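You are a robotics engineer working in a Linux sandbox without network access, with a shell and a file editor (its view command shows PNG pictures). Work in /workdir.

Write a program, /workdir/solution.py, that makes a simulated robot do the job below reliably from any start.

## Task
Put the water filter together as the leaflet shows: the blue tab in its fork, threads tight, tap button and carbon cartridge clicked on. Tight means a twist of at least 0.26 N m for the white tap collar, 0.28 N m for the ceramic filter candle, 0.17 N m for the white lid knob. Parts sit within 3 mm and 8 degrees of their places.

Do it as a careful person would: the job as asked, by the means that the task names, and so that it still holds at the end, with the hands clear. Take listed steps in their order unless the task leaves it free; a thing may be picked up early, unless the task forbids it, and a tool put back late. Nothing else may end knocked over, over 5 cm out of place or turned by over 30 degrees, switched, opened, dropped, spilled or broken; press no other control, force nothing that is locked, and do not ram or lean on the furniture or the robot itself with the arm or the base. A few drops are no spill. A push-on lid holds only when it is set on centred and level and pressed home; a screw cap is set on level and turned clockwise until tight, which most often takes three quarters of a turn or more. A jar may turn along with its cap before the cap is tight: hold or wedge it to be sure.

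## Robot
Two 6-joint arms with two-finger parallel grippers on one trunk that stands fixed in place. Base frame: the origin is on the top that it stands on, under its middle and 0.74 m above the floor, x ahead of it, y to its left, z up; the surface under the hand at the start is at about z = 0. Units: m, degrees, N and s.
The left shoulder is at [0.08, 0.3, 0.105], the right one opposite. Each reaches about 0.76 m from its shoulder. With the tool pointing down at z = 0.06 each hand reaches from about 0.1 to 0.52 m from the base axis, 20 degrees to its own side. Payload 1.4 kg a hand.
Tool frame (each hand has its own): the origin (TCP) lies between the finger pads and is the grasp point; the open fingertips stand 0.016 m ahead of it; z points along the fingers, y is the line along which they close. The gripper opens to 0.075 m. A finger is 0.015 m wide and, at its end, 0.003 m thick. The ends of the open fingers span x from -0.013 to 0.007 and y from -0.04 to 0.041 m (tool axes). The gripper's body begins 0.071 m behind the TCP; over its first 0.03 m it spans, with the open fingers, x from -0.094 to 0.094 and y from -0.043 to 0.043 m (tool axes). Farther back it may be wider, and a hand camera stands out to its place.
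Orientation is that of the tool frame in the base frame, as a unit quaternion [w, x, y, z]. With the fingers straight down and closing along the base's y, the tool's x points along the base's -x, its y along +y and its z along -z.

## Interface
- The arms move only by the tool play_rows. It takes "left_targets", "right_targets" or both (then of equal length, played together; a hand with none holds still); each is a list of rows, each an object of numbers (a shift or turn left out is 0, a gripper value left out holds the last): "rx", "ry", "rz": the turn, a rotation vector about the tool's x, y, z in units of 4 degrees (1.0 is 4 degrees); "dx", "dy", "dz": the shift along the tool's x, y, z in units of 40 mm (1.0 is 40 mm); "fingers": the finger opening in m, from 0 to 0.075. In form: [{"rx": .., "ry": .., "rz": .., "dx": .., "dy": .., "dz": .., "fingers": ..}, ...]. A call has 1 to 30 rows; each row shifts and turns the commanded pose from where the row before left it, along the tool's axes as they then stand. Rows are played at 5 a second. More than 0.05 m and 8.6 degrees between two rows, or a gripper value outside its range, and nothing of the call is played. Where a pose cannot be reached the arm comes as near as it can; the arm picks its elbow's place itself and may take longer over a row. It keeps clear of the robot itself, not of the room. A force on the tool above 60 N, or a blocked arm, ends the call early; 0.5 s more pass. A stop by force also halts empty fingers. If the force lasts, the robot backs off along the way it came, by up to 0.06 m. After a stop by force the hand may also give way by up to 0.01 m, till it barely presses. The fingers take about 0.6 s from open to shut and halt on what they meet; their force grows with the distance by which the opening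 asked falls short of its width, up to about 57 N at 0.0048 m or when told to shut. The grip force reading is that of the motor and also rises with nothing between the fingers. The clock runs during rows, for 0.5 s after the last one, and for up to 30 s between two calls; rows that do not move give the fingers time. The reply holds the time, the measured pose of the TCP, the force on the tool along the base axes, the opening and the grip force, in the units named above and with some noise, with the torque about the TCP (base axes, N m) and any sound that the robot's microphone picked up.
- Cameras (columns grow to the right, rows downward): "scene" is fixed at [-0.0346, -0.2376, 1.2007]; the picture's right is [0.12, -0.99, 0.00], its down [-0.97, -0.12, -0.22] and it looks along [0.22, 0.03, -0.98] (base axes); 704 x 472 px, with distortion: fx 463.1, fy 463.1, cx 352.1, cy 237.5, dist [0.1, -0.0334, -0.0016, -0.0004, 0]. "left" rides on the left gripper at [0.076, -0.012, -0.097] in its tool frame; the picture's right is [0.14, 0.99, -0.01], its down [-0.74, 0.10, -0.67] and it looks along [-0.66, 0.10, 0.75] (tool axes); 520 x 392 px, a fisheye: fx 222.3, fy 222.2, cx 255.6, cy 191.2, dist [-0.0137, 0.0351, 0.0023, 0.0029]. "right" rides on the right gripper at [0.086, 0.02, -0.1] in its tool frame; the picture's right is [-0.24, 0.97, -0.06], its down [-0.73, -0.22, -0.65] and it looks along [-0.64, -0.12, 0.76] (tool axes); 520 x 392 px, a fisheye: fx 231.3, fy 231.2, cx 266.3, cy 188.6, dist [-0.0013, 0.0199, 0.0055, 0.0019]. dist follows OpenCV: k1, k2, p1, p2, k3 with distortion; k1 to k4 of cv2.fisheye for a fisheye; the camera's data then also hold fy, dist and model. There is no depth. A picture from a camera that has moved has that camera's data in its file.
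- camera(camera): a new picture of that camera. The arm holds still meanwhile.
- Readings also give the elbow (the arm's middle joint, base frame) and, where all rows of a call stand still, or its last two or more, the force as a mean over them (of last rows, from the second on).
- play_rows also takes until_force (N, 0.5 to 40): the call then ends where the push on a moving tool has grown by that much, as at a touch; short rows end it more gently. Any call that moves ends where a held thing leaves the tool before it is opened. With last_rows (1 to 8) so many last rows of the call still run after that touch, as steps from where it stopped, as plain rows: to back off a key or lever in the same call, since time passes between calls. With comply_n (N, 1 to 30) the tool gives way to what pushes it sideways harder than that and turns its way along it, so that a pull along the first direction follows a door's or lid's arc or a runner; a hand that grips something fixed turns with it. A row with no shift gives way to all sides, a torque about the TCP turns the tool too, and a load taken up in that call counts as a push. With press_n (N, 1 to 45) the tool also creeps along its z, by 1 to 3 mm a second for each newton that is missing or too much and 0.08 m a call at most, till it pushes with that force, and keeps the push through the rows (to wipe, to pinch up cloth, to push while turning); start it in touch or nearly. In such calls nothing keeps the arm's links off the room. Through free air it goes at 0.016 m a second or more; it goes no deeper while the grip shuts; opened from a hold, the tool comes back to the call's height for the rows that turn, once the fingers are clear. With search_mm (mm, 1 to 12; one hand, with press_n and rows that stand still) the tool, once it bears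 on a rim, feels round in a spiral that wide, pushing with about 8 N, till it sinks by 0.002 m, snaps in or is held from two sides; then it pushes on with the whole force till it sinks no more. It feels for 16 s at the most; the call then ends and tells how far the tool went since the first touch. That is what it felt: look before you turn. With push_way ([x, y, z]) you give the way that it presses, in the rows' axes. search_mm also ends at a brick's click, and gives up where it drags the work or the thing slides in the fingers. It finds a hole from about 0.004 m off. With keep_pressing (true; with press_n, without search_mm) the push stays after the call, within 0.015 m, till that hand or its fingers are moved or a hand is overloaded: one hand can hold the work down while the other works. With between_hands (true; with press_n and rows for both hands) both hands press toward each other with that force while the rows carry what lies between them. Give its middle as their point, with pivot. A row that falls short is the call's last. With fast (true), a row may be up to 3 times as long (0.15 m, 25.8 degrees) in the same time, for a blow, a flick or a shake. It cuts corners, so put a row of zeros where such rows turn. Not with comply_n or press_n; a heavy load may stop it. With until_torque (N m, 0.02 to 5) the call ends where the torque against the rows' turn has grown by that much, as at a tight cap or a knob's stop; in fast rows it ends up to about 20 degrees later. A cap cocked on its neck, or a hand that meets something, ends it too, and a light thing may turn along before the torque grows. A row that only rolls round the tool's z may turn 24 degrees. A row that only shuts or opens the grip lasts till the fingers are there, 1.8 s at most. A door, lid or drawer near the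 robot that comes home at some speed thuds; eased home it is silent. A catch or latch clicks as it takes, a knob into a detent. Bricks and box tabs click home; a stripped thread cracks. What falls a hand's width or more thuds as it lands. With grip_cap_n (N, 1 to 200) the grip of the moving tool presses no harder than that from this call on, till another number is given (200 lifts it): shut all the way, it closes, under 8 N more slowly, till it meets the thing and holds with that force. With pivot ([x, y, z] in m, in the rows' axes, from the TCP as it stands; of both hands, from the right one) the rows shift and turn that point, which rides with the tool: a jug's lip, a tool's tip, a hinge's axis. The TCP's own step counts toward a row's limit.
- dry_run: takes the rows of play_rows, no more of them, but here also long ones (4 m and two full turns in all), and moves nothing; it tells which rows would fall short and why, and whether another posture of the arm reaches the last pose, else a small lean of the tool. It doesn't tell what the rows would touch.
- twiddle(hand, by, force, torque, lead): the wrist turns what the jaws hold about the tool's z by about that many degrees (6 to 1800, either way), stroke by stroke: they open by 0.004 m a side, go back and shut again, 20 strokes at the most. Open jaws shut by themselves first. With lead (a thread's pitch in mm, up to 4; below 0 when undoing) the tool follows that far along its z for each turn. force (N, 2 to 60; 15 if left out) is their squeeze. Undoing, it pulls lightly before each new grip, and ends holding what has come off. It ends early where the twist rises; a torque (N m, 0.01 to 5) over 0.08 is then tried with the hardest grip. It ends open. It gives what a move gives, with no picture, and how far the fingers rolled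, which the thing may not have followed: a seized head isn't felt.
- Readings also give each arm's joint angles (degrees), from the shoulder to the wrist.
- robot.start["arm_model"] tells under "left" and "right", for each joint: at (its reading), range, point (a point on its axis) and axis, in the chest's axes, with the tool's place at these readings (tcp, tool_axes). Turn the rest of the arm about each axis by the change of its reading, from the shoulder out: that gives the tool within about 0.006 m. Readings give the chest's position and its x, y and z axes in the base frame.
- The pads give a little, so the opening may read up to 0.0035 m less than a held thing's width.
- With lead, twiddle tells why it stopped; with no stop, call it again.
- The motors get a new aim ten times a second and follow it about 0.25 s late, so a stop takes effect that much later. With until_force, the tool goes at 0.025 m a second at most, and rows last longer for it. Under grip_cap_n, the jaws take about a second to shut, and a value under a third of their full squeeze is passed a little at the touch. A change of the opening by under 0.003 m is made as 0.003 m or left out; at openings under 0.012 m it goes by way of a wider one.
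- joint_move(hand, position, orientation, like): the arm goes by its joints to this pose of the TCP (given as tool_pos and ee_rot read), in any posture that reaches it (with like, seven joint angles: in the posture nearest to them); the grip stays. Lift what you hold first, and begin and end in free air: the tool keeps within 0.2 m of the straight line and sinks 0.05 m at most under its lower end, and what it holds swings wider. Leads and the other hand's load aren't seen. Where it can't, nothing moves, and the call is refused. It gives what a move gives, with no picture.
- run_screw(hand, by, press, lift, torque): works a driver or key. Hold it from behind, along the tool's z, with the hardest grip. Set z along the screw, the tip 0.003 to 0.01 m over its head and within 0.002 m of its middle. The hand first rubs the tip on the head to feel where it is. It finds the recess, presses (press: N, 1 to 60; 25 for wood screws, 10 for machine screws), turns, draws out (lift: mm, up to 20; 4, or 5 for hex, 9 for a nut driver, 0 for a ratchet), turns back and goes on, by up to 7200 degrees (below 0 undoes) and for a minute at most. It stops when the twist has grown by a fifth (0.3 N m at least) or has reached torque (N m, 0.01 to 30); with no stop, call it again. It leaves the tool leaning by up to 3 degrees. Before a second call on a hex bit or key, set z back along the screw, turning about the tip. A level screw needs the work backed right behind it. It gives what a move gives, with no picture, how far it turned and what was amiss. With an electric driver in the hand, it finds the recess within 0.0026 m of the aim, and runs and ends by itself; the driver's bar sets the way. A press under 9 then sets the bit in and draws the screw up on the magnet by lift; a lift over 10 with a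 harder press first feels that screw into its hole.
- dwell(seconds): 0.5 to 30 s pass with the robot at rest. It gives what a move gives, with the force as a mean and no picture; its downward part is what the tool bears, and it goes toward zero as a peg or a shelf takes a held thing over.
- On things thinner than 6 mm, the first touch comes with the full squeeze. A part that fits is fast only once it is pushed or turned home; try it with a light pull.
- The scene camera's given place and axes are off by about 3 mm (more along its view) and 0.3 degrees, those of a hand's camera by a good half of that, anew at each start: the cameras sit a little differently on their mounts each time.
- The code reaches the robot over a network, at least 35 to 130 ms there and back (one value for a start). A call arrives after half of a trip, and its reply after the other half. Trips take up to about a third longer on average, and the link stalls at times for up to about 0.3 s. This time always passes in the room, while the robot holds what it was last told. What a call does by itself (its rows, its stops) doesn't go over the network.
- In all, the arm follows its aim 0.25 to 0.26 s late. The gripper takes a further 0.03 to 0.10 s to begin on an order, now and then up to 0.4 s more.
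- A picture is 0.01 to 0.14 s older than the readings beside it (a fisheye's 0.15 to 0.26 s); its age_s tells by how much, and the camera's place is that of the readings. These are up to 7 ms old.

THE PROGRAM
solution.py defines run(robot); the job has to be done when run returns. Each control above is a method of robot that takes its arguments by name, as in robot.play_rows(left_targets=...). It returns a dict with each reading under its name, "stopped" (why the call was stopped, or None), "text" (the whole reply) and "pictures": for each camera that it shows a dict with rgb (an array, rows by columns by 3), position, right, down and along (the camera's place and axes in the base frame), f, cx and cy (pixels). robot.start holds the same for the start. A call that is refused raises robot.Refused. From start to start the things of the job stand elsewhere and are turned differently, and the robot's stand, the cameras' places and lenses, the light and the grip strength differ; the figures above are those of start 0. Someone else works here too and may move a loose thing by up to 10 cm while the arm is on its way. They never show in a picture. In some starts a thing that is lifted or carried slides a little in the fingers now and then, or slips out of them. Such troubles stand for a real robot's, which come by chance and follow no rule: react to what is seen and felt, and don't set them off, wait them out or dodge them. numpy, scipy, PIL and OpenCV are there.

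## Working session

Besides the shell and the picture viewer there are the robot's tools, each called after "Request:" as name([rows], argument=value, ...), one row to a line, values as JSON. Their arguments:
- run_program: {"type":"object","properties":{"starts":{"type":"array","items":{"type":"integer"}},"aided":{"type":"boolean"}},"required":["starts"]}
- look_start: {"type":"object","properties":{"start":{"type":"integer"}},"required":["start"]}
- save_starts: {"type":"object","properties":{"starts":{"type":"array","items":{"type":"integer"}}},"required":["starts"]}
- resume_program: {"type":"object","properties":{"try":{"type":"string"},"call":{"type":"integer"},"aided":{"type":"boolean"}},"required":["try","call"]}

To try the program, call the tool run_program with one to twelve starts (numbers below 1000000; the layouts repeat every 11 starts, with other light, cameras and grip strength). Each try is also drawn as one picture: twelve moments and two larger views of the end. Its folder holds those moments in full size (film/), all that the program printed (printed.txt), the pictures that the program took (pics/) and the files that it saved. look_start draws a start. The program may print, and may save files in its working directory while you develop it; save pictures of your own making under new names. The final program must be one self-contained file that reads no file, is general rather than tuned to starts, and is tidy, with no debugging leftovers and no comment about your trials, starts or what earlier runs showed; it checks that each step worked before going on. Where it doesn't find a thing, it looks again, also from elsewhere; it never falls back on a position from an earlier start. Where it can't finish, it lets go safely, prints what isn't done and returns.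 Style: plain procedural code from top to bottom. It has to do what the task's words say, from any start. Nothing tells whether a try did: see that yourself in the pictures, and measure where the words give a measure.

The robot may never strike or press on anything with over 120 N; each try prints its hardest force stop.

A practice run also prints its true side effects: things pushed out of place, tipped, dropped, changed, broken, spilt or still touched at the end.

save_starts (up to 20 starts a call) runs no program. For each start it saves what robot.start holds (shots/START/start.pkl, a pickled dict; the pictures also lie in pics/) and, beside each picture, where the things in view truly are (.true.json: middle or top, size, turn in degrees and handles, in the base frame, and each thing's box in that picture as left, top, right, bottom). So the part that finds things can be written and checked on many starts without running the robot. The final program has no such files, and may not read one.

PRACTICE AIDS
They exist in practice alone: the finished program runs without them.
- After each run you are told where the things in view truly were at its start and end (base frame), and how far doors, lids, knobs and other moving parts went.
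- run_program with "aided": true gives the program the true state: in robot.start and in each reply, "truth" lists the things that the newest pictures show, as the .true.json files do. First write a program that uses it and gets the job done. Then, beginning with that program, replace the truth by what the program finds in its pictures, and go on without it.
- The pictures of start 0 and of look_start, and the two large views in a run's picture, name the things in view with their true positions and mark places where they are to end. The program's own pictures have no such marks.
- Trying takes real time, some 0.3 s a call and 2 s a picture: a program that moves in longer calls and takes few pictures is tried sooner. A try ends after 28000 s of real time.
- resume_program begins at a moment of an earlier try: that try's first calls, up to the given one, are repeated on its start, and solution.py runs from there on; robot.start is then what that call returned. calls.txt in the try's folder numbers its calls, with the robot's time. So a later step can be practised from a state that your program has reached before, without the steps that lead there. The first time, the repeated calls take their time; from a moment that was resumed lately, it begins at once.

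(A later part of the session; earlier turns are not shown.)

```bash
cd /workdir; cat src/h_scene.py
```

```text
# ---------------------------------------------------------------- finding the things on the table

# Colours against the table's: brightness, red against blue, green, and roughness; and how far each may be off.
PLAIN = np.array([(-0.05, -0.01, 0.0, 0), (0.3, 0.08, 0.04, 9)])
WHITE = np.array([(0.2, 0.03, 0.0, 0), (0.22, 0.07, 0.04, 9)])
GREY = np.array([(-0.4, -0.05, 0.0, 0), (0.35, 0.09, 0.04, 9)])
STEEL = np.array([(-0.3, -0.12, 0.0, 0.22), (0.5, 0.2, 0.05, 0.13)])
MOTTLED = np.array([(-0.65, -0.04, 0.0, 0.42), (0.8, 0.14, 0.05, 0.13)])
BLACK = np.array([(-1.25, -0.12, 0.0, 0), (0.3, 0.12, 0.05, 9)])
HOLE = np.array([(-1.6, -0.2, 0.0, 0), (0.55, 0.3, 0.12, 9)])
BLUE = np.array([(-0.47, -0.96, -0.06, 0), (0.35, 0.25, 0.12, 9)])
MESH = np.array([(-0.7, -0.55, -0.04, 0), (0.6, 0.3, 0.1, 9)])
GLASS = np.array([(-0.15, -0.15, 0.01, 0), (0.25, 0.12, 0.05, 9)])
RED = np.array([(-0.6, 0.42, -0.14, 0), (0.3, 0.25, 0.08, 9)])
CLAY = np.array([(0.12, 0.27, 0.02, 0), (0.3, 0.11, 0.04, 9)])
# For each kind: how many there are, the least agreement of its edges and of its colours, its circles
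# (radius, height) that show from above, and circles of colour. The kinds that are hardest to mistake come first.
MARKS = {
    "base": (1, 0.37, 0.5, [(84.1, 44.9), (32, 51.3), (83.8, 120.3)], [(82, 85, GLASS)]),
    "lid": (1, 0.4, 0.4, [(86.8, 10)], [(35, 18, BLUE), (72, 14, BLUE)]),
    "deck": (1, 0.35, 0.55, [(79.9, 18.4), (87, 10)], [(25, 18.4, WHITE), (65, 18.4, WHITE)]),
    "tank": (1, 0.42, 0.5, [(83.4, 116.4), (83.4, 0)], [(82, 58, GLASS)]),
    "sleeve": (3, 0.45, 0.5, [(22.9, 69), (20.2, 69)], [(21.5, 68, MESH), (21.5, 50, MESH)]),
    "washer": (3, 0.6, 0.55, [(16.8, 3), (5.9, 3)], [(11.5, 4.5, BLACK), (1, 2, GREY), (24, 0, PLAIN)]),
    "button": (1, 0.6, 0.55, [(13.4, 14.6)], [(2, 18, BLUE), (8, 17, BLUE), (28, 0, PLAIN)]),
    "candle": (3, 0.3, 0.5, [], [(4, 37, CLAY), (14, 28, CLAY), (58, 0, PLAIN)]),
    "collar": (1, 0.58, 0.55, [(15.8, 20.3), (5.2, 20.3)], [(11, 20.3, WHITE), (1, 20.3, HOLE)]),
    "seal": (1, 0.5, 0.5, [(14.9, 3), (10.8, 3)], [(12.8, 4.6, RED), (22, 0, PLAIN), (2, 0, GREY)]),
    "knob": (1, 0.55, 0.6, [(17.3, 24.8)], [(2, 28.5, WHITE), (7, 28, WHITE), (12, 27, WHITE), (34, 0, PLAIN)]),
    "mineral": (1, 0.45, 0.55, [(27.3, 30.6), (12.4, 38)], [(20, 30.6, WHITE), (5, 39.3, WHITE)]),
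    "carbon": (1, 0.28, 0.45, [(26.8, 28.4)], [(8, 29.6, MOTTLED), (20, 29.6, MOTTLED), (40, 20, PLAIN)]),
    "spindle": (1, 0.18, 0.5, [(9.3, 37)], [(0, 26, STEEL), (5, 38, STEEL), (0, 52, STEEL), (22, 30, PLAIN)]),
}


def silhouette(view, shape, margin=2):
    """The pixels that the shape covers."""
    mask = np.zeros_like(view.valid)
    for body in shape:
        points = apply(inv(view.pose) @ body["pose"], body["points"])
        points = np.linspace(points[:, None], points, 7).reshape(-1, 3) if "planes" in body else points
        points = points[points[:, 2] > 0.2 * norm(points)]
        if len(points) > 2 and distances([body], view.pose[:3, 3]) > 0:
            cv2.fillConvexPoly(mask, cv2.convexHull(to_pixels(view, points).clip(-999, 1999).astype(np.int32)), 1)
    return ndimage.binary_dilation(mask, iterations=margin)


def cover(view, shape):
    """Leaves out what the shape hides."""
    view.valid[silhouette(view, [body for body in shape if not body["clear"]])] = 0
    view.field *= view.valid[..., None]


def map_pixels(view, height):
    """The pixel of each place of the table's map, at this height."""
    pixels = to_pixels(view, apply(inv(view.pose), COARSE_MAP + (height + cell.errors[TABLE]) * UP))
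    return cv2.resize(np.float32(pixels), MAP.shape[1::-1])


def from_above(view, image, height=0):
    """The image laid on the table's map, as if all in it were at this height."""
    return sample(image, map_pixels(view, height))


def overview(view):
    """Readies a view for searching: leaves out the robot and takes the colours against the table's."""
    cover(view, arm_shape(cell.arms[0]) + arm_shape(cell.arms[1]) + STAND)
    view.unhidden = view.valid.copy()
    worktop = (from_above(view, view.valid) > 0) & (np.abs(MAP[..., :2] - (320, 0)) < (300, 650)).all(-1)
    columns, rows = map_pixels(view, 0)[worktop][::7].T.astype(int)
    v, u = (np.indices(view.valid.shape).T - (rows.mean(), columns.mean())).T.clip(-0.55 * view.f, 0.55 * view.f) / view.f
    terms, shades = np.stack([u * 0 + 1, u, v, u * u, u * v, v * v], -1), np.log(view.rgb + 0.02)
    factors = np.r_[[np.median(shades[rows, columns], 0)], np.zeros((5, 3))]
    for within in (0.3, 0.2, 0.15, 0.1):
        plain = np.abs(shades[rows, columns] - terms[rows, columns] @ factors - within / 4).max(1) < within
        some = terms[rows[plain], columns[plain]]
        factors = np.linalg.solve(some.T @ some + np.diag([1e-6, 1, 1, 3, 3, 3]), some.T @ shades[rows[plain], columns[plain]])
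    rgb = view.rgb / np.exp(terms @ factors)
    grey = rgb.mean(2) + 0.15
    bright = np.log(grey - 0.05) - 0.08
    rough = np.sqrt(np.abs(ndimage.gaussian_filter(bright ** 2, 2.5) - ndimage.gaussian_filter(bright, 2.5) ** 2))
    view.tone = np.float32(np.stack([bright, (rgb[..., 0] - rgb[..., 2]) / grey, (rgb[..., 1] - rgb.mean(2)) / grey, rough], -1))
    sharp = gradients(np.float32(rgb))[0] > 0.07 ** 2
    view.busy = sharp | (np.abs(ndimage.gaussian_filter(view.tone[..., :3], (1, 1, 0)) - (-0.3, -0.03, 0)) > (0.5, 0.15, 0.07)).any(-1)
    view.image, view.field, view.tone = map(packed, (view.image, view.field, view.tone))
    view.rgb = None if view.arm else view.rgb
    return view


def like(tones, valid, colour):
    """How well the tones agree with the colour, from 0 to 1."""
    return np.float32(np.where(valid, np.exp(-0.25 * (tones - colour[0]) ** 2 @ colour[1] ** -2), 0.4))


def ring_means(image, radius):
    """The image's mean on a circle round each place of the map; of an edge field, what runs along the circle."""
    count = int(radius / PITCH) + 3
    offsets = PITCH * (np.arange(-count, count + 1)[:, None] * 1j + np.arange(-count, count + 1))
    ring = np.exp(-0.5 * ((np.abs(offsets) - radius) / 1.2) ** 2)
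    if image.ndim == 2:
        return cv2.filter2D(image, -1, ring / ring.sum())
    kernel = ring / ring.sum() * np.exp(2j * np.angle(offsets))
    return cv2.filter2D(image[..., 0], -1, kernel.real) + cv2.filter2D(image[..., 1], -1, kernel.imag)


def likeness(view, kind, size):
    """For each place of the map, how much it looks like a thing of this kind."""
    rings, colours = MARKS[kind][3:]
    edges = [ring_means(edge_field(from_above(view, view.image, z), from_above(view, view.valid, z), view.noise), r * size)
             for r, z in rings]
    shades = [ring_means(from_above(view, like(unpacked(view.tone), view.valid, colour), z), r * size) for r, z, colour in colours]
    return 1.5 * np.abs(np.prod(shades, 0)) ** (1 / len(shades)) + sum(edges) / max(len(edges), 1)


def colour_match(view, kind, pose):
    """How well the colours agree with a thing of this kind at the pose, or at each of a stack."""
    marks = [(circle(radius, height, 12), colour) for radius, height, colour in MARKS[kind][4]]
    if kind == "candle":
        marks = [(np.array([(-10, y, z) for y in across for z in along]), colour) for across, along, colour
                 in (((-11, 0, 11), (20, 32, 44, 56, 68), CLAY), ((-7, 7), (7, 84), WHITE))]
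    if kind == "deck":
        marks.append((circle(5, 12, 4) + (99, 0, 0), BLUE))
    spots = [(to_pixels(view, apply(inv(view.pose) @ pose, points)), colour) for points, colour in marks]
    shades = [like(sample(view.tone, at), sample(view.valid, at), colour).mean(-1) for at, colour in spots]
    return np.prod(shades, 0) ** (1 / len(shades))


def worth(view, places):
    """How well the view would show each of these places, if nothing hid it."""
    rays = view.pose[:3, 3] - places
    return np.float32(np.maximum(view.f * rays[..., 2] / norm(rays) ** 2 - 0.1, 0.01) ** 2)


def showing(view, shape, pose):
    """How well the view shows the shape at this pose."""
    share = sample(view.valid, to_pixels(view, apply(inv(view.pose) @ pose, shape[0]["points"]))[None]).mean()
    return worth(view, pose[:3, 3]) * share ** 4


def sliding(pose, doubt):
    """The spread of a fit that only slides a thing over the table."""
    return np.r_[pose[:2, :3].T, np.zeros((3, 2))] * doubt


def fit_near(view, kind, place):
    """The best fit of a thing of this kind that rests near the place, in its usual way."""
    shape, poses = SHAPES[kind], resting(kind, place + cell.errors[TABLE] * UP, np.arange(0.0, 360.0, 5.0), 90 * (kind == "candle"))
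    spread = np.eye(6)[:, (0, 1, 5)] * (3, 3, 3)
    if kind == "candle":
        poses = np.concatenate([shift(x, y) @ poses[:36] for x in range(-18, 19, 4) for y in range(-18, 19, 4)])
        pose = poses[colour_match(view, kind, poses).argmax()]
        poses, spread = (pose, turned_round(kind, pose) @ shift(z=5)), np.eye(6)[:, (1, 2, 3)] * (3, 4, 5)
    elif kind == "deck":
        poses = poses[[colour_match(view, kind, poses).argmax()]]
    elif kind == "base":
        poses = poses[np.argsort([agreement(view, visible_edges(view, shape[2:], pose, []), pose) for pose in poses])[-3:]]
    else:
        poses, spread = poses[:1], spread[:, :2]
    return max((fit(view, shape, pose, spread, []) for pose in poses), key=lambda found: found.score)


def appraise(views, kind, place):
    """Fits a thing of this kind near the place, in the views that show it best.
    Gives the agreement of its edges and of its colours over these views, and its pose."""
    weights = np.sqrt([showing(view, SHAPES[kind], resting(kind, place, 0, 90 * (kind == "candle"))) + 1e-9 for view in views])
    some = [i for i in np.argsort(-weights)[:8] if weights[i] > 0.3 * weights.max()]
    pose = max((fit_near(views[i], kind, place) for i in some[:3]), key=lambda found: found.score).pose
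    fits = [fit(views[i], SHAPES[kind], pose, sliding(pose, 2.2), []) for i in some]
    scores = [(found.score, colour_match(views[i], kind, found.pose)) for i, found in zip(some, fits)]
    return *np.average(scores, 0, weights[some]), np.median([found.pose for found in fits], 0)


def candidates(views, kind, most=7):
    """The appraisals of the places that look most like a thing of this kind."""
    weights = [worth(view, MAP) * cv2.blur(np.float32(from_above(view, view.valid, 12)), (15, 15)) ** 4 for view in views]
    alike = sum(weight * cv2.dilate(likeness(view, kind, cell.size), None, iterations=2 * (len(views) > 1))
                for view, weight in zip(views, weights)) / (sum(weights) + 1e-5)
    for place, radius in (footprint(it) for it in standing() if footprint(it)[1] < 60):
        alike[norm(MAP[..., :2] - place) < radius + 3] = -9
    alike[(distances(cell.clutter[1:], MAP - (30, 0, 0)) <= 0) | (distances(STAND, MAP) <= 0)] = -9
    best, found = alike.max(), []
    while len(found) < most and alike.max() > best - 0.7:
        place = MAP[np.unravel_index(alike.argmax(), alike.shape)]
        alike[norm(MAP - place) < (50 if kind == "candle" else 1.3 * SHAPES[kind][0]["high"][0] + 12)] = -9
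        found.append(appraise(views, kind, place))
    return found


def gauge_size(scene):
    """Takes the size of the parts against their shapes from the large round ones."""
    sizes = np.arange(0.82, 1.11, 0.02)
    weights = softmax([12 * sum(likeness(scene, kind, size).max() for kind in ("base", *WIDE)) for size in sizes])
    cell.size = sizes @ weights
    cell.doubt[SIZE, SIZE] += np.cov(100 * sizes, aweights=weights, bias=True)


def footprint(thing):
    return place_of(thing.kind, thing.pose)[:2], thing.shape[0]["high"][0] * size_of(thing.pose)


def table_top():
    """The space over what is table for certain, as a shape: all that lies between the arms' feet and the things."""
    discs = [footprint(thing) for thing in cell.things] + [(arm.foot[:2, 3], 50) for arm in cell.arms]
    return [hull(np.concatenate([circle(radius, z, 8) + (x, y, 0) for (x, y), radius in discs for z in (-200, 200)]), 0)]


def within_filter(kind, pose):
    """Whether a thing of this kind at the pose would take the room of one that is fitted already."""
    radius, _, height = SHAPES[kind][0]["high"]
    inside = apply(pose, circle(0.7 * radius, height / 2, 12))
    return bool(cell.fitted) and (distances(placed(cell.built, cell.base.pose), inside) < -1).mean() > 0.5


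def apart(kind, pose):
    """Whether a thing of this kind has room at the pose, beside, on or in the known ones."""
    place, radius = place_of(kind, pose), SHAPES[kind][0]["high"][0] * cell.size
    if within_filter(kind, pose):
        return False
    return all(norm(place[:2] - footprint(it)[0]) > (0.4 if {kind, it.kind} <= {"seal", "washer"} else 0.8) * (radius + footprint(it)[1])
               or radius < 60 < footprint(it)[1] and (it.kind == "tank" or place[2] > cell.errors[TABLE] + 6) for it in standing())


def missing(kind):
    return MARKS[kind][0] - cell.fitted.count(kind) - sum(it.kind == kind for it in cell.things)


def believed(kind, found):
    """The poses of those candidates that may be further things of this kind, the likeliest first."""
    for score, colour, pose in sorted(found, key=lambda each: -each[0] * each[1]):
        place = place_of(kind, pose)
        new = all(norm(place[:2] - footprint(it)[0]) > 12 for it in cell.mistaken if it.kind == kind)
        if missing(kind) > 0 and score > MARKS[kind][1] and colour > MARKS[kind][2] and new and apart(kind, pose):
            yield pose


def register(views, thing):
    """Lets the filter learn from a large thing in the hands' views that show it, and places them all anew."""
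    shows = [showing(view, thing.shape, thing.pose) for view in views]
    for i in np.argsort(shows)[::-1]:
        if shows[i] > 0.008:
            locate(take_up(views[i]), thing)
    for view in views:
        take_up(view)


def find_bare_base(scene, views):
    """Finds the base in each view by itself, since the views do not agree well yet, and takes the place that most bear out.
    Its round body then brings the views together, and they tell how it is turned."""
    shape = SHAPES["base"]
    found = [(score * colour, pose) for view in [scene] + views for score, colour, pose in candidates([view], "base", 1)
             if score > MARKS["base"][1] and colour > MARKS["base"][2] and showing(view, shape, pose) > 0.008]
    if not found:
        return
    pose = max(found, key=lambda one: one[0] * sum(merit for merit, each in found if norm((each - one[1])[:3, 3]) < 70))[1]
    overhead = fit(scene, shape[:2], pose, sliding(pose, 25), [])
    cell.base = base = new_thing("base", overhead.pose if overhead.score > 0.4 else pose)
    cell.things.append(base)
    forget(BASE, [8, 8, 3] if overhead.score > 0.4 else [25, 25, 3])
    base.face = shape[:2]
    register(views, base)
    base.face, views = shape, [view for view in [scene] + views if showing(view, shape, base.pose) > 0.008]
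    poses = [fit_near(view, "base", fit(view, shape[:2], base.pose, sliding(base.pose, 5), []).pose[:3, 3] * (1, 1, 0)).pose
             for view in views]
    pose = max(poses, default=pose, key=lambda each: sum(fit(view, shape, each, sliding(each, 5), []).score for view in views))
    base.pose = base.pose @ spin("z", bearing(pose[:3, 0]) - bearing(base.pose[:3, 0]))


def find_things(scene, views):
    """Adds the missing things that show in the scene view and the hands' views, and maps what else stands on the table."""
    doubt, first, cell.clutter = cell.doubt.copy(), not cell.size, []
    if first:
        gauge_size(scene)
    if missing("base"):
        find_bare_base(scene, views)
    for view in [scene] + views:
        cover(view, sum((placed(thing.shape, thing.pose) for thing in standing()), []))
    for kind in list(MARKS)[1:]:
        for pose in believed(kind, candidates([scene] + views, kind)) if missing(kind) and kind not in cell.toppled else ():
            cell.things.append(thing := new_thing(kind, pose))
            if first and kind in WIDE:
                watch(thing, 8)
                register(views, thing)
            for view in [scene] + views:
                cover(view, placed(thing.shape, thing.pose))
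        if kind in ("tank", "spindle"):  # the last of the large parts, and of all
            map_clutter([scene] + views)
    cell.doubt += 0.1 * doubt * first  # later looks from close by count for more than these


def morphed(area, operation, width):
    disc = cv2.getStructuringElement(cv2.MORPH_ELLIPSE, (int(width / PITCH) | 1,) * 2)
    return cv2.morphologyEx(np.uint8(area), operation, disc) > 0


def map_clutter(views):
    """Maps what is not bare table in most views that show it: low things, and large bright ones that stand tall."""
    known = sum((placed(thing.shape, thing.pose) for thing in standing()), [])
    seen, taken, bright = (np.zeros(MAP.shape[:2]) for _ in range(3))
    for view in views:
        shows = from_above(view, view.valid * ~silhouette(view, known, 5)) > 0
        busy, weight = shows & (from_above(view, np.uint8(view.busy)) > 0), shows * np.sqrt(worth(view, MAP))
        bright += weight * morphed(busy & (from_above(view, view.tone)[..., 0] > -0.7), cv2.MORPH_CLOSE, 70)
        seen, taken = seen + weight, taken + weight * morphed(busy, cv2.MORPH_CLOSE, 24)
    low = morphed(morphed(taken > 0.7 * seen + 0.02, cv2.MORPH_OPEN, 14), cv2.MORPH_ERODE, 4)
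    low &= distances(STAND, MAP) > 22
    tall = (bright > 0.6 * seen) & (MAP[..., 0] > 450)
    tall &= morphed(morphed(tall, cv2.MORPH_OPEN, 110), cv2.MORPH_DILATE, 50)
    cell.clutter, cell.bare = [heap(low, 45), heap(tall, 290, 0.2)], ~low & ~tall


def scene_view():
    picture = cell.robot.camera(camera="scene")["pictures"]["scene"]
    return overview(prepare(picture))


def changed(view):
    """The pixels in which a scene view differs from the first one."""
    ratio = np.log(view.rgb + 0.2) - np.log(cell.first_view.rgb + 0.2)
    return norm(ndimage.gaussian_filter(ratio - np.median(ratio, (0, 1)), (1, 1, 0))) > 0.12


def still_there(view, thing):
    """Whether the thing shows where it was, or cannot be seen there."""
    area = silhouette(view, placed(thing.shape, thing.pose))
    if (view.valid[area] == 0).mean() > 0.3 or (changed(view) | cell.first_view.valid)[area & (view.valid > 0)].mean() < 0.1:
        return True
    found = fit(view, thing.shape, thing.pose, sliding(thing.pose, 4), [])
    edges, colours = MARKS[thing.kind][1:3]
    return found.score > 0.85 * edges and colour_match(view, thing.kind, found.pose) > 0.9 * colours


def tour():
    """Views of the whole table from the cameras of the empty hands: each arm swings in stretched, and out again bent."""
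    postures = [(heading, 14, 62, 84, 64, 95) for heading in range(-95, 60, 29)]
    postures += [(heading, -14, 92, 84, 120, -85) for heading in range(50, -130, -35)]
    views = []
    for arm in [arm for arm in cell.arms if not arm.load]:
        for posture in postures:
            joints = np.array([posture, np.subtract(posture, (0, 12, 18, 0, 0, 0))])
            for goal in true_tool(arm, joints)[clearance(arm, joints, 0, obstacles()) == ROOM][:1]:
                travel(arm, goal, 0)
                views.append(overview(snap(arm)))
        park(arm, 105)
    return views


def survey():
    """Looks over the table with the arms swung aside, and drops the things that are gone.
    The hands' cameras then look for all that is missing. Gives the scene view."""
    for arm in cell.arms:
        park(arm, 105)
    scene = scene_view()
    cell.first_view = cell.first_view or scene
    kept = [arm.load for arm in cell.arms] + [find_base(scene)] if cell.base else []
    cell.things = [it for it in cell.things if any(it is each for each in kept) or still_there(scene, it)]
    cell.base = None if missing("base") else cell.base
    if any(missing(kind) > (bool(cell.loose) and kind == cell.loose.kind) for kind in set(MARKS) - cell.toppled):
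        find_things(scene, tour())
    cover(scene, sum((placed(thing.shape, thing.pose) for thing in standing()), []))
    loosen(BASE, [8, 8, 2])
    return scene


def find_base(view):
    """Finds the filter again if it has been moved, and leaves it out of the view. Gives it, unless it is still bare."""
    base = cell.base
    if cell.fitted or cell.loose:
        near, far = (fit(view, base.shape, base.pose, np.eye(6)[:, (0, 1, 5)] * spread, []) for spread in ((7, 7, 1), (45, 45, 8)))
        base.pose = far.pose if far.score > near.score + 0.08 else base.pose
        cover(view, placed(base.shape, base.pose))
        return base
```

```bash
cd /workdir; cat src/c_vision.py src/i_search.py
```

```text
# ---------------------------------------------------------------- pictures and edge fitting

def to_pixels(view, points):
    """Pixels of points that are given in the camera's axes."""
    k = view.dist
    x, y, z = points[..., 0], points[..., 1], points[..., 2]
    if view.model == "fisheye":
        r = np.hypot(x, y) + 1e-12
        a = np.minimum(np.arctan2(r, z), 1.5)
        gain = a * (1 + a ** 2 * (k[0] + a ** 2 * (k[1] + a ** 2 * (k[2] + a ** 2 * k[3])))) / r
        u, v = x * gain, y * gain
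    else:
        x, y = x / np.maximum(z, 1), y / np.maximum(z, 1)
        r2 = np.minimum(x * x + y * y, 2.0)
        gain = 1 + r2 * (k[0] + r2 * (k[1] + r2 * k[4]))
        u = x * gain + 2 * k[2] * x * y + k[3] * (r2 + 2 * x * x)
        v = y * gain + k[2] * (r2 + 2 * y * y) + 2 * k[3] * x * y
    return np.stack([view.f * u + view.cx, view.fy * v + view.cy], -1)


def packed(image):
    """The image in half the memory."""
    return np.int16(np.round(image.clip(-7.9, 7.9) * 4096))


def unpacked(image):
    return image / np.float32(4096) if image.dtype == np.int16 else image


def sample(image, pixels):
    flat = pixels.reshape(-1, pixels.shape[-2], 2).astype(np.float32, copy=False)
    return unpacked(cv2.remap(image, flat, None, cv2.INTER_LINEAR)).reshape(pixels.shape[:-1] + image.shape[2:])


def camera_pose(picture):
    pose = shift(*np.array(picture["position"]) * 1000)
    axes = np.array([picture["right"], picture["down"], picture["along"]]).T
    pose[:3, :3] = Rotation.from_matrix(axes).as_matrix()
    return pose


def gradients(image):
    """The edges' power at each pixel, and that power as a vector at twice their angle."""
    smooth = cv2.GaussianBlur(image, (0, 0), 1.0)
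    gx, gy = (cv2.Sobel(smooth, -1, *order, scale=0.125) for order in ((1, 0), (0, 1)))
    xx, yy, xy = (cv2.transform(a * b, np.ones((1, image.shape[2]))) for a, b in ((gx, gx), (gy, gy), (gx, gy)))
    return xx + yy, np.stack([xx - yy, 2 * xy], -1)


def edge_field(image, valid, noise):
    power, doubled = gradients(image)
    return (doubled * (valid / (power + (3 * noise) ** 2))[..., None]).astype(np.float32)


def prepare(picture):
    """A view: the picture with its camera's pose, its valid area and its edge directions."""
    view = SimpleNamespace(**{key: picture[key] for key in ("f", "fy", "cx", "cy", "dist", "model")})
    view.pose, view.arm = camera_pose(picture), None
    rgb = picture["rgb"].astype(np.float32)
    view.valid = np.ones(rgb.shape[:2], np.uint8)
    if view.model == "fisheye":
        v, u = np.indices(view.valid.shape)
        radius = np.hypot(u - view.cx, v - view.cy)
        lit = cv2.blur(rgb.max(2), (3, 3)) > 25
        view.valid = (radius < np.percentile(radius[lit], 99.9) - 5).astype(np.uint8)
    view.valid[:3] = view.valid[-3:] = view.valid[:, :3] = view.valid[:, -3:] = 0
    view.rgb = rgb / np.percentile(rgb[view.valid > 0], 85, axis=0).astype(np.float32)
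    grey = view.rgb.mean(2, keepdims=True)
    view.image = np.concatenate([grey, view.rgb - grey], 2)
    view.noise = max(float(np.sqrt(np.percentile(gradients(view.image)[0][view.valid > 0], 35))), 0.002)
    view.field = edge_field(view.image, view.valid, view.noise)
    return view


def visible_edges(view, shape, pose, screen):
    """The shape's edges that are hidden neither by itself nor by the screen."""
    points, ways, weights = outline(shape, apply(inv(pose), view.pose[:3, 3]), 3.5 / view.f)
    seen = ~hidden(placed(shape, pose) + screen, apply(pose, points), view.pose[:3, 3])
    return points[seen], ways[seen], weights[seen]


def project(view, pose, points, ways):
    """Pixels of these edge points and the edges' normals there."""
    frame = inv(view.pose) @ pose
    pixels = to_pixels(view, apply(frame, points))
    along = to_pixels(view, apply(frame, points + ways * 0.1)) - pixels
    along /= norm(along)[:, None] + 1e-12
    return pixels, np.stack([-along[:, 1], along[:, 0]], 1)


def edge_scores(field, pixels, normals, weights):
    """How well edges at these pixels (last axis but one) agree with the picture: 0 by chance, 1 at best."""
    doubled = np.stack([normals[:, 0] ** 2 - normals[:, 1] ** 2, 2 * normals[:, 0] * normals[:, 1]], 1)
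    found = sample(field, pixels).reshape(pixels.shape[:-2] + (-1,))
    return found @ (doubled * weights[:, None]).ravel() / (weights.sum() + 1e-9)


def agreement(view, edges, pose):
    """How well those of the edges that lie in the picture agree with it."""
    if not len(edges[0]):
        return 0.0
    pixels, normals = project(view, pose, *edges[:2])
    return float(edge_scores(view.field, pixels[None], normals, edges[2] * sample(view.valid, pixels[None])[0])[0])


def edge_offsets(view, pixels, normals, reach):
    """For each point, how far along its normal the picture's edge lies, and how clear that edge is."""
    across = np.arange(-reach - 1.5, reach + 1.51, 0.25)
    along = np.stack([normals[:, 1], -normals[:, 0]], 1)
    strip = sum(sample(view.image, (pixels + along * t)[:, None] + normals[:, None] * across[:, None])
                for t in (-1.5, -0.5, 0.5, 1.5)) / 4
    slope = norm(ndimage.gaussian_filter1d(strip, 2.4, axis=1, order=1, mode="nearest")) * 4
    clear = slope ** 2 / (slope ** 2 + (4 * view.noise) ** 2)
    peak = (slope >= np.roll(slope, 1, 1)) & (slope > np.roll(slope, -1, 1)) & (np.abs(across) <= reach)
    merit = peak * np.sqrt(slope) * clear * np.exp(-0.5 * (across / (0.6 * reach)) ** 2)
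    rows, best = np.arange(len(pixels)), np.clip(merit.argmax(1), 1, len(across) - 2)
    low, mid, high = slope[rows, best - 1], slope[rows, best], slope[rows, best + 1]
    offsets = across[best] + 0.125 * np.clip((high - low) / (2 * mid - low - high + 1e-12), -1, 1)
    return offsets, clear[rows, best] * peak[rows, best] * (sample(view.valid, pixels[None])[0] > 0)


def pixel_slopes(view, pose, spread, values, points):
    frame = inv(view.pose) @ pose
    return slopes_of(lambda v: to_pixels(view, apply(frame @ nudge(spread @ v), points)), values)


def refine(view, edges, pose, spread, values, reaches):
    """Draws the edges onto the picture's edges, starting from these values."""
    points, ways, weights = edges
    for reach in reaches:
        pixels, normals = project(view, pose @ nudge(spread @ values), points, ways)
        offsets, clear = edge_offsets(view, pixels, normals, reach)
        slopes = np.einsum("ni,nik->nk", normals, pixel_slopes(view, pose, spread, values, points))
        step = np.zeros(len(values))
        for width in (1.0, 0.5, 0.3, 0.3):
            trust = clear * weights / (1 + ((offsets - slopes @ step) / (width * reach)) ** 2) ** 2
            trust *= 3 / (1 + trust.sum() / 60)
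            information = slopes.T @ (slopes * trust[:, None]) + np.eye(len(values))
            step = np.linalg.solve(information, slopes.T @ (trust * offsets) - values)
        values = values + step
    found = pose @ nudge(spread @ values)
    return SimpleNamespace(pose=found, values=values, doubt=inv(information), score=agreement(view, edges, found))


def match(view, edges, pose, spread):
    """The best fit of the edges near pose. spread turns values of 0 +- 1 into offsets in the pose's axes."""
    points, ways, weights = edges
    count = spread.shape[1]
    pixels, normals = project(view, pose, points, ways)
    some = np.flatnonzero(sample(view.valid, pixels[None])[0] > 0) if len(points) else []
    if len(some) < 12:
        return SimpleNamespace(pose=pose, values=np.zeros(count), doubt=np.eye(count), score=0.0)
    some = some[::len(some) // 200 + 1]
    rng = np.random.default_rng(0)
    slopes = pixel_slopes(view, pose, spread, np.zeros(count), points[some]).reshape(-1, count)
    metric = np.linalg.cholesky(slopes.T @ slopes / len(some) + 1e-6 * np.eye(count))
    guesses = rng.normal(size=(int(np.clip(25 * (metric ** 2).sum(), 300, 8000)), count)) * 1.3
    for blur, keep in ((2.5, 60), (2.0, 40), (1.2, 25), (0.5, 5)):
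        moved = pixels[some] + (guesses @ slopes.T).reshape(len(guesses), -1, 2)
        field = cv2.GaussianBlur(view.field, (0, 0), blur)
        merit = edge_scores(field, moved, normals[some], weights[some]) - 0.003 * (guesses ** 2).sum(1)
        guesses, best = guesses[np.argsort(-merit)], []
        while len(guesses) and len(best) < keep:
            best.append(guesses[0])
            guesses = guesses[norm((guesses - guesses[0]) @ metric) > max(blur, 1.5)]
        scatter = np.linalg.cholesky(inv(2 * np.eye(count) + metric @ metric.T * (1.2 / blur) ** 2))
        guesses = np.concatenate([best, np.repeat(best, 40, 0) + rng.normal(size=(len(best) * 40, count)) @ scatter.T])
    fits = [refine(view, edges, pose, spread, values, (4, 3, 2.5, 2, 1.5)) for values in best]
    return max(fits, key=lambda found: found.score - 0.004 * found.values @ found.values)


def fit(view, shape, pose, spread, screen):
    """Fits the shape to the view; once more with fresh edges if it lay far from pose."""
    spread = np.diag(spread) if np.ndim(spread) == 1 else spread
    found = match(view, visible_edges(view, shape, pose, screen), pose, spread)
    edges = visible_edges(view, shape, found.pose, screen)
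    if found.score > 0.1 and len(edges[0]) > 12:
        found = refine(view, edges, pose, spread, found.values, (3, 2, 1.5, 1.5))
    return found


# ---------------------------------------------------------------- searching for a part that has gone astray

def grounded(places):
    """The places at the height where a thing would come to rest: on the table or on a wide part."""
    heights = np.full(places.shape[:-1], cell.errors[TABLE])
    for body in sum((placed(thing.shape, thing.pose) for thing in standing()), []):
        if "corners" in body and body["high"][0] > 60 and not body["clear"]:
            size, top = size_of(body["pose"]), body["corners"][:body["corners"][:, 0].argmax() + 1]
            radii = norm(places[..., :2] - body["pose"][:2, 3]) / size
            level = body["pose"][2, 3] + size * np.interp(np.maximum(radii, 35), top[:, 0], top[:, 1])
            heights = np.where(radii < 82, np.maximum(heights, level), heights)
    return places * (1, 1, 0) + heights[..., None] * UP


def novelty(view):
    """For each pixel of a scene view, how much it speaks for a stray part: most where something new shows,
    less where the first view was hidden, little where this one is."""
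    first = cell.first_view
    small = sum((placed(thing.shape, thing.pose) for thing in standing() if thing.shape[0]["high"][0] < 60), [])
    vacated = ndimage.binary_dilation(view.valid > first.valid, iterations=3)
    comparable = (view.unhidden & first.unhidden > 0) & (view.valid == first.valid) & ~vacated
    new = changed(view) & comparable & ~silhouette(view, placed(cell.built[:1] + cell.built[2:], cell.base.pose))
    cases = [silhouette(view, small), new & ndimage.binary_dilation(view.busy, iterations=2), view.busy & vacated & (view.valid > 0),
             new | view.busy | (view.valid == 0)]
    return np.select(cases, np.float32([0, 1, 0.6, 0.1]))


def likely_places(view, signs):
    """The places where a stray part may be; first those with the most signs of it, and near the last part seen."""
    places = grounded(MAP[::2, ::2].reshape(-1, 3))
    pixels = to_pixels(view, apply(inv(view.pose), places + 6 * UP)).reshape(-1, len(MAP[0, ::2]), 2)
    chance = sample(ndimage.gaussian_filter(signs, 4), pixels).ravel()
    able = (chance > 0.05) & (distances(STAND + cell.clutter[1:], places + 6 * UP) > 5) & (places[:, 0] > 0)
    merit = np.where(able, 900 * np.minimum(chance, 0.4 + 0.3 * chance) - norm(places - cell.last_seen), -np.inf)
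    found = []
    while merit.max() > -np.inf and len(found) < 70:
        found.append(places[merit.argmax()])
        merit[norm(places - found[-1]) < 40] = -np.inf
    return np.array(found)


def look_at(place):
    """A view of the place from the hand that gets a good one, or None."""
    tools = np.concatenate([tool_at(place, TURNS[::2], tilt) @ shift(z=-back) for tilt in (-20, 0, 20, 40) for back in (70, 130, 220)])
    around, found = obstacles(), []
    for arm in cell.arms:
        cameras = (tools @ arm.mount)[:, :3, 3]
        merit = merits(arm, tools, (0,), 75, around, place) - 0.04 * norm((cameras - place) * (2, 2, 1)) - 100 * bool(arm.load)
        found.append((merit.max(), arm, tools[merit.argmax()]))
    merit, arm, tool = max(found, key=lambda each: each[0])
    with suppress(Trouble):
        if merit > -10:
            park(other(arm))
            travel(arm, tool, 75)
            return snap(arm)


def examine(view, thing, place, doubt):
    """The best fit of the thing near the place, whichever way it rests there; or None.
    A fit counts less if it lies far off or is mostly hidden."""
    screen, fits = screen_for(view, thing), []
    for angle in LEANS.get(thing.kind, (0,)):
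        turnable = angle % 180 or thing.kind == "deck"
        for turn in range(0, 360, 20 if turnable else 360):
            pose = resting(thing.kind, place, turn, angle)
            slopes = slopes_of(lambda v: offset_of(inv(pose) @ resting(thing.kind, place + (*v[:2], 0), turn + v[2], angle)), np.zeros(3))
            found = fit(view, thing.shape, pose, slopes * (doubt, doubt, 7 if turnable else 0.01), screen)
            showing, whole = (len(visible_edges(view, thing.shape, found.pose, before)[0]) for before in (screen, []))
            found.score = found.score * min(2 * showing / whole, 1) - 0.007 * found.values @ found.values
            fits += [found] if coloured(view, thing.kind, found.pose, screen) else []
    return max(fits, key=lambda found: found.score, default=None)


def search(kind, scene):
    """Looks for a part of this kind with the hands' cameras, at the places that the scene view leaves in doubt."""
    thing, signs, most = new_thing(kind, None), novelty(scene), LEAST + 0.08
    places = likely_places(scene, signs)

    def merit(found):
        if not (found and apart(kind, found.pose)):
            return 0
        return found.score + 0.2 * sample(signs, to_pixels(scene, apply(inv(scene.pose) @ found.pose, skin(thing.shape)))[None]).mean()

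    for _ in range(12):
        if most > GOOD or not len(places):
            break
        view, near = look_at(places[0]), norm(places - places[0]) < 75
        for place in places[near] if view else ():
            if most < GOOD and merit(found := examine(view, thing, place, 11)) > most - 0.05:
                place = grounded(place_of(kind, found.pose))
                if merit(found := (nearer := look_at(place)) and examine(nearer, thing, place, 5)) > most:
                    thing.pose, most = found.pose, merit(found)
        places = places[~near]
    if thing.pose is not None:
        cell.things.append(thing)
        under = distances(placed(thing.shape, thing.pose), MAP + place_of(kind, thing.pose) * UP + 3 * UP) < 14
        cell.clutter[0] = heap((cell.clutter[0]["map"] == 0) & ~under, 45)
```

```bash
cd /workdir; cat src/g_look.py src/z_run.py; grep -n spindle src/*.py
```

```text
# ---------------------------------------------------------------- looking with a hand's camera

LEAST, GOOD = 0.3, 0.5  # the agreement of a thing's edges at which it counts as seen, and as well seen


def take_up(view):
    """Places a hand's view where the filter now expects it, and makes it the one that the filter learns from."""
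    forget(slice(view.arm.block.stop - 6, view.arm.block.stop), PLAY_DOUBT)
    view.pose = true_tool(view.arm, view.joints) @ view.arm.mount
    return view


def snap(arm):
    """A view from the hand's camera."""
    view = prepare(cell.robot.camera(camera=arm.name)["pictures"][arm.name])
    view.arm, view.joints = arm, joints_of(arm, view.pose @ inv(arm.bracket))
    return take_up(view)


def screen_for(view, thing):
    """What may hide the thing from the view: the hands, their loads and the other things."""
    arm, tool = view.arm, view.pose @ inv(view.arm.mount)
    screen = placed(gripper_shape(arm.opening), tool) + arm_shape(other(arm))
    if arm.load and arm.load is not thing:
        screen += placed(arm.load.shape, tool @ arm.load.hold)
    return sum((placed(it.shape, it.pose) for it in standing() if it is not thing and norm((it.pose - tool)[:3, 3]) < 400), screen)


def watch(thing, doubt):
    """Makes a loose thing the one in view, its place known only to within doubt."""
    cell.watched = thing
    forget(THING, [doubt, doubt, doubt * (1.0 if lies(thing.pose) else 0.6)])


def corrected(thing, change):
    """The thing's pose after this change of the filter's state."""
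    x, y, turn = change[BASE] if thing is cell.base else change[THING] * (thing is cell.watched)
    place = thing.pose[:3, 3]
    return (shift(*place + (x, y, change[TABLE])) @ spin("z", turn) @ shift(*-place) @ thing.pose
            @ grow(1 + change[SIZE] / 100))


def coloured(view, kind, pose, screen, share=0.7):
    """Whether the seal shows red at this pose, or a washer black; their edges alone are easily mistaken."""
    if kind not in ("seal", "washer"):
        return True
    points = apply(pose, circle(12.8, 4.6, 24))
    seen = ~hidden(screen, points, view.pose[:3, 3])
    red, green, blue = sample(view.rgb, to_pixels(view, apply(inv(view.pose), points))[None])[0].T
    return (seen & (red > 1.4 * np.maximum(green, blue) if kind == "seal" else green < 0.4)).sum() > share * seen.sum()


def best_fit(view, thing, pose, spreads):
    """Fits the thing with wider and wider spreads, till one fits well. Gives the fit and its spread's number."""
    screen, best, most = screen_for(view, thing) + placed(thing.cover, pose), (None, None), 0.0
    least = LEAST - 0.07 * bool(thing is cell.base and view.arm.load)  # a load hides much of the filter
    for number, spread in enumerate(spreads):
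        found = fit(view, thing.face, pose, spread, screen)
        merit = found.score - 0.007 * found.values @ found.values - 0.07 * number
        if found.score > (LEAST + 0.05 * number if number else least) and merit > max(most, least - 0.1):
            if coloured(view, thing.kind, found.pose, screen, 0.25 if thing is view.arm.load and found.score > GOOD else 0.7):
                best, most = (found, number), merit
        if most > GOOD - 0.04:
            break
    return best


def locate(view, thing):
    """Fits a thing that rests on the table, and lets the filter learn from it. Gives the fit, or None."""
    forget(LOOKS, np.array([20, 30, 30]) / thing.face[0]["high"][0])
    arm, before = view.arm, cell.errors.copy()

    def seen(camera, where):
        return grow(1 / size_of(where)) @ inv(camera) @ where

    def expected(errors):
        size, *leans = errors[LOOKS]
        where = corrected(thing, errors - before) @ nudge([0, 0, 0, *leans, 0]) @ grow(1 + size / 100)
        return seen(true_tool(arm, view.joints, errors) @ arm.mount, where)

    back, place = inv(expected(before)), BASE if thing is cell.base else THING
    slopes = slopes_of(lambda errors: offset_of(back @ expected(errors)), before)
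    slacks = [np.array([1, 1, 0.5]) * slack for slack in ((0, 4, 14) if thing is cell.base else (0, 14))]
    spreads = [np.linalg.cholesky(slopes @ cell.doubt @ slopes.T + slopes[:, place] * slack ** 2 @ slopes[:, place].T)
               for slack in slacks]
    found, number = best_fit(view, thing, thing.pose, spreads)
    if not found:
        return None
    loosen(place, slacks[number])
    gain = cell.doubt @ slopes.T @ inv(spreads[number].T)
    measured = offset_of(back @ seen(view.pose, found.pose))
    for _ in range(3):
        missing = measured - offset_of(back @ expected(cell.errors))
        cell.errors = cell.errors + gain @ np.linalg.solve(spreads[number], missing)
    cell.doubt = cell.doubt - gain @ (np.eye(6) - found.doubt) @ gain.T
    view.pose = true_tool(arm, view.joints) @ arm.mount
    change = cell.errors - before
    growth = grow(1 + change[SIZE] / 100)
    cell.size *= growth[0, 0]
    for it in cell.things:
        it.pose, it.hold, it.grasped = corrected(it, change), it.hold @ growth, it.grasped @ growth
    return found


def see_base(arm):
    """Takes a picture and finds the filter in it; that may fail if this hand has only just seen it. Gives the view."""
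    view = snap(arm)
    if locate(view, cell.base):
        arm.saw_base = cell.reply["time_s"]
    elif cell.reply["time_s"] > arm.saw_base + 20:
        raise Lost("the filter's base is not where it was seen")
    return view


def check_hold(view):
    """Fits the hand's load and notes how it sits in the fingers; it may have slid since it was grasped."""
    arm, thing = view.arm, view.arm.load
    tool = view.pose @ inv(arm.mount)
    axes, grip = thing.grasped[:3, :3].T / size_of(thing.grasped), apply(inv(thing.grasped), (0, 0, 6))
    ray = grip - apply(inv(thing.grasped), arm.mount[:3, 3])
    seeming = np.r_[ray * 0.25 / thing.face[0]["high"][0], 0, 0, 0]
    spreads = []
    for slide in (1.2, 4.2):
        turns = axes * (1.0, 2.1 * slide, 1.0)
        spreads.append(np.c_[np.block([[axes * (slide, 0.6, slide), np.cross(grip, np.radians(turns.T)).T],
                                       [np.zeros((3, 3)), turns]]), seeming])
    spec = PARTS[thing.kind]
    squash = np.diag([1, np.clip(arm.opening / (spec.width * cell.size - 0.5), 0.5, 1) ** spec.flat, 1, 1])  # rubber gives
    found, number = best_fit(view, thing, tool @ squash @ thing.grasped, spreads)
    if found:
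        thing.hold = thing.grasped @ nudge(spreads[number][:, :6] @ found.values[:6])
        thing.grasped = thing.hold if number else thing.grasped
    return found


def new_thing(kind, pose):
    """shape: all its bodies; face: those that it is recognised by; cover: those that only hide the face;
    hold: its pose in the tool's axes while held."""
    cell.count += 1
    return SimpleNamespace(number=cell.count, kind=kind, shape=SHAPES[kind], face=SHAPES[kind], cover=[], pose=pose,
                           hold=np.eye(4), grasped=np.eye(4), stopovers=0, fast=False)


def calibrate(arm):
    """Looks at the base from several sides, so that the filter knows the arm's errors there."""
    park(other(arm))
    for swing, tilt, back, side in ((0, 35, 50, 0), (30, 20, 70, 50), (-35, 45, 40, -50), (0, 50, 130, 0), (0, 25, 20, 0)):
        middle = cell.base.pose[:3, 3]
        heading = bearing(middle - arm.foot[:3, 3]) + swing * arm.side
        back += max(norm(middle - arm.foot[:3, 3]) - 520, 0)
        point = apply(shift(*middle) @ spin("z", heading), (-back, side * arm.side, 185))
        goals = np.array([tool_at(point, heading, tilt + more) for more in (0, 10, 20, 30)])
        good = merits(arm, goals, (0,), arm.opening, obstacles()) > 12
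        if good.any():
            travel(arm, goals[good][0])
            see_base(arm)
    arm.calibrated = True


# ---------------------------------------------------------------- the job

ATTEMPTS = 8
STEPS = [(kind, stud) for kind in PARTS if kind in MARKS for stud in range(MARKS[kind][0])]


def begin(robot):
    set_up(robot)
    cell.clutter = [box((-100, 900), (-1200, 1200), (-10, 130)), box((600, 900), (-1200, 1200), (0, 400))]
    for arm in cell.arms:
        rise(arm, 50)
    survey()
    if not cell.base:
        raise Trouble("the filter's base is not to be seen")
    cell.table_top = table_top()
    cell.studs = sorted(STUDS, key=lambda stud: -sum(norm(apply(cell.base.pose, (*stud, 0)) - arm.foot[:3, 3]) for arm in cell.arms))


def put_aside(arm):
    """Sets the load down on the bare table."""
    thing = arm.load
    turns = np.zeros(1) if lies(thing.pose) or thing.kind == "deck" else TURNS
    for pose in free_places(thing):
        merit = merits(arm, pose @ spin("z", turns) @ inv(thing.hold), (0, HOVER), arm.opening + 13, obstacles())
        if merit.max() > 8:
            return set_down(arm, pose, turns[merit.argmax()])
    raise Trouble(f"there is no room to set the {thing.kind} down")


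def lift_hands():
    """Opens the hands that hold nothing, and lifts both clear."""
    for arm in cell.arms:
        if not holds(arm):
            set_fingers(arm, arm.opening + 13, 3)
        rise(arm, min(130 if arm.load else 60, max(340 - true_tool(arm)[2, 3], 30)))


def find_again(kinds):
    """Looks over the table, and searches for a part of each of these kinds if one is missing."""
    scene = survey()
    for kind in kinds:
        if cell.base and missing(kind):
            search(kind, scene)
            cell.mistaken, cell.toppled = [], cell.toppled - {kind}


def recover(kind):
    """After a mishap: lifts the hands clear, finds what has gone astray and sets down what a hand still holds."""
    lift_hands()
    find_again([kind] * (not cell.loose))
    for arm in cell.arms:
        if arm.load:
            put_aside(arm)


def do_step(kind, stud):
    """Fits one part, with some more tries if anything goes wrong."""
    seat = seat_of(kind, stud)
    for attempt in range(ATTEMPTS):
        try:
            if attempt:
                recover(kind)
            if not cell.base:
                raise Lost("the filter's base is not to be seen")
            if cell.loose and inspect(kind, seat) is None:
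                find_again([kind])
                cell.loose = cell.loose if missing(kind) else None
            show_on_filter(cell.loose and kind, seat)
            return fasten(kind, seat, None if cell.loose else place(kind, seat))
        except Trouble as trouble:
            print(f"{kind}: {trouble}")
    raise Trouble(f"the {kind} could not be fitted")


def finish():
    """Sets down what a hand still holds and takes both hands away."""
    lift_hands()
    for arm in cell.arms:
        if arm.load:
            put_aside(arm)
        park(arm)


def run(robot):
    try:
        begin(robot)
        for kind, stud in STEPS:
            do_step(kind, stud)
        print("The filter is put together.")
    except Trouble as trouble:
        print(f"Stopped: {trouble}. Not done:", ", ".join(kind for kind, _ in STEPS[len(cell.fitted):]))
    try:
        finish()
    except Trouble as trouble:
        print(f"The hands stay where they are: {trouble}")
src/d_shapes.py:15:    "spindle": [lathe([(0, 60.2, 0), (3.6, 60.2, 1), (4.8, 58.6, 0.5), (4.8, 38, 0.5), (9.3, 38, 1), (9.3, 35.5, 0.5),
src/d_shapes.py:37:LEANS = {"spindle": (0, 82.6), "candle": (90, 0), "sleeve": (0, 90), "knob": (0, 73, 90, 180),
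src/h_scene.py:34:    "spindle": (1, 0.18, 0.5, [(9.3, 37)], [(0, 26, STEEL), (5, 38, STEEL), (0, 52, STEEL), (22, 30, PLAIN)]),
src/h_scene.py:287:        if kind in ("tank", "spindle"):  # the last of the large parts, and of all
src/i_plan.py:15:    "spindle": part(53.2, 88.7, 28, 52, 10.5, 9.6, (0, 20, 52), 25),
src/i_plan.py:42:    toward_corner = -2 if kind == "spindle" else 0.35 * spec.depth * np.clip(tilt / (45 if spec.flat else 15), -1, 1)
src/i_plan.py:201:            stand_up = lies(thing.pose) and kind not in ("spindle", "candle")
src/i_plan.py:252:    if kind in ("seal", "spindle", "collar", "button"):
src/k_build.py:10:PUSHES = {"button": (6, CLICKS), "carbon": (6, CLICKS), "seal": (22.6, (8, 11, 15, 20, 26)), "spindle": (0, (6,)),
```

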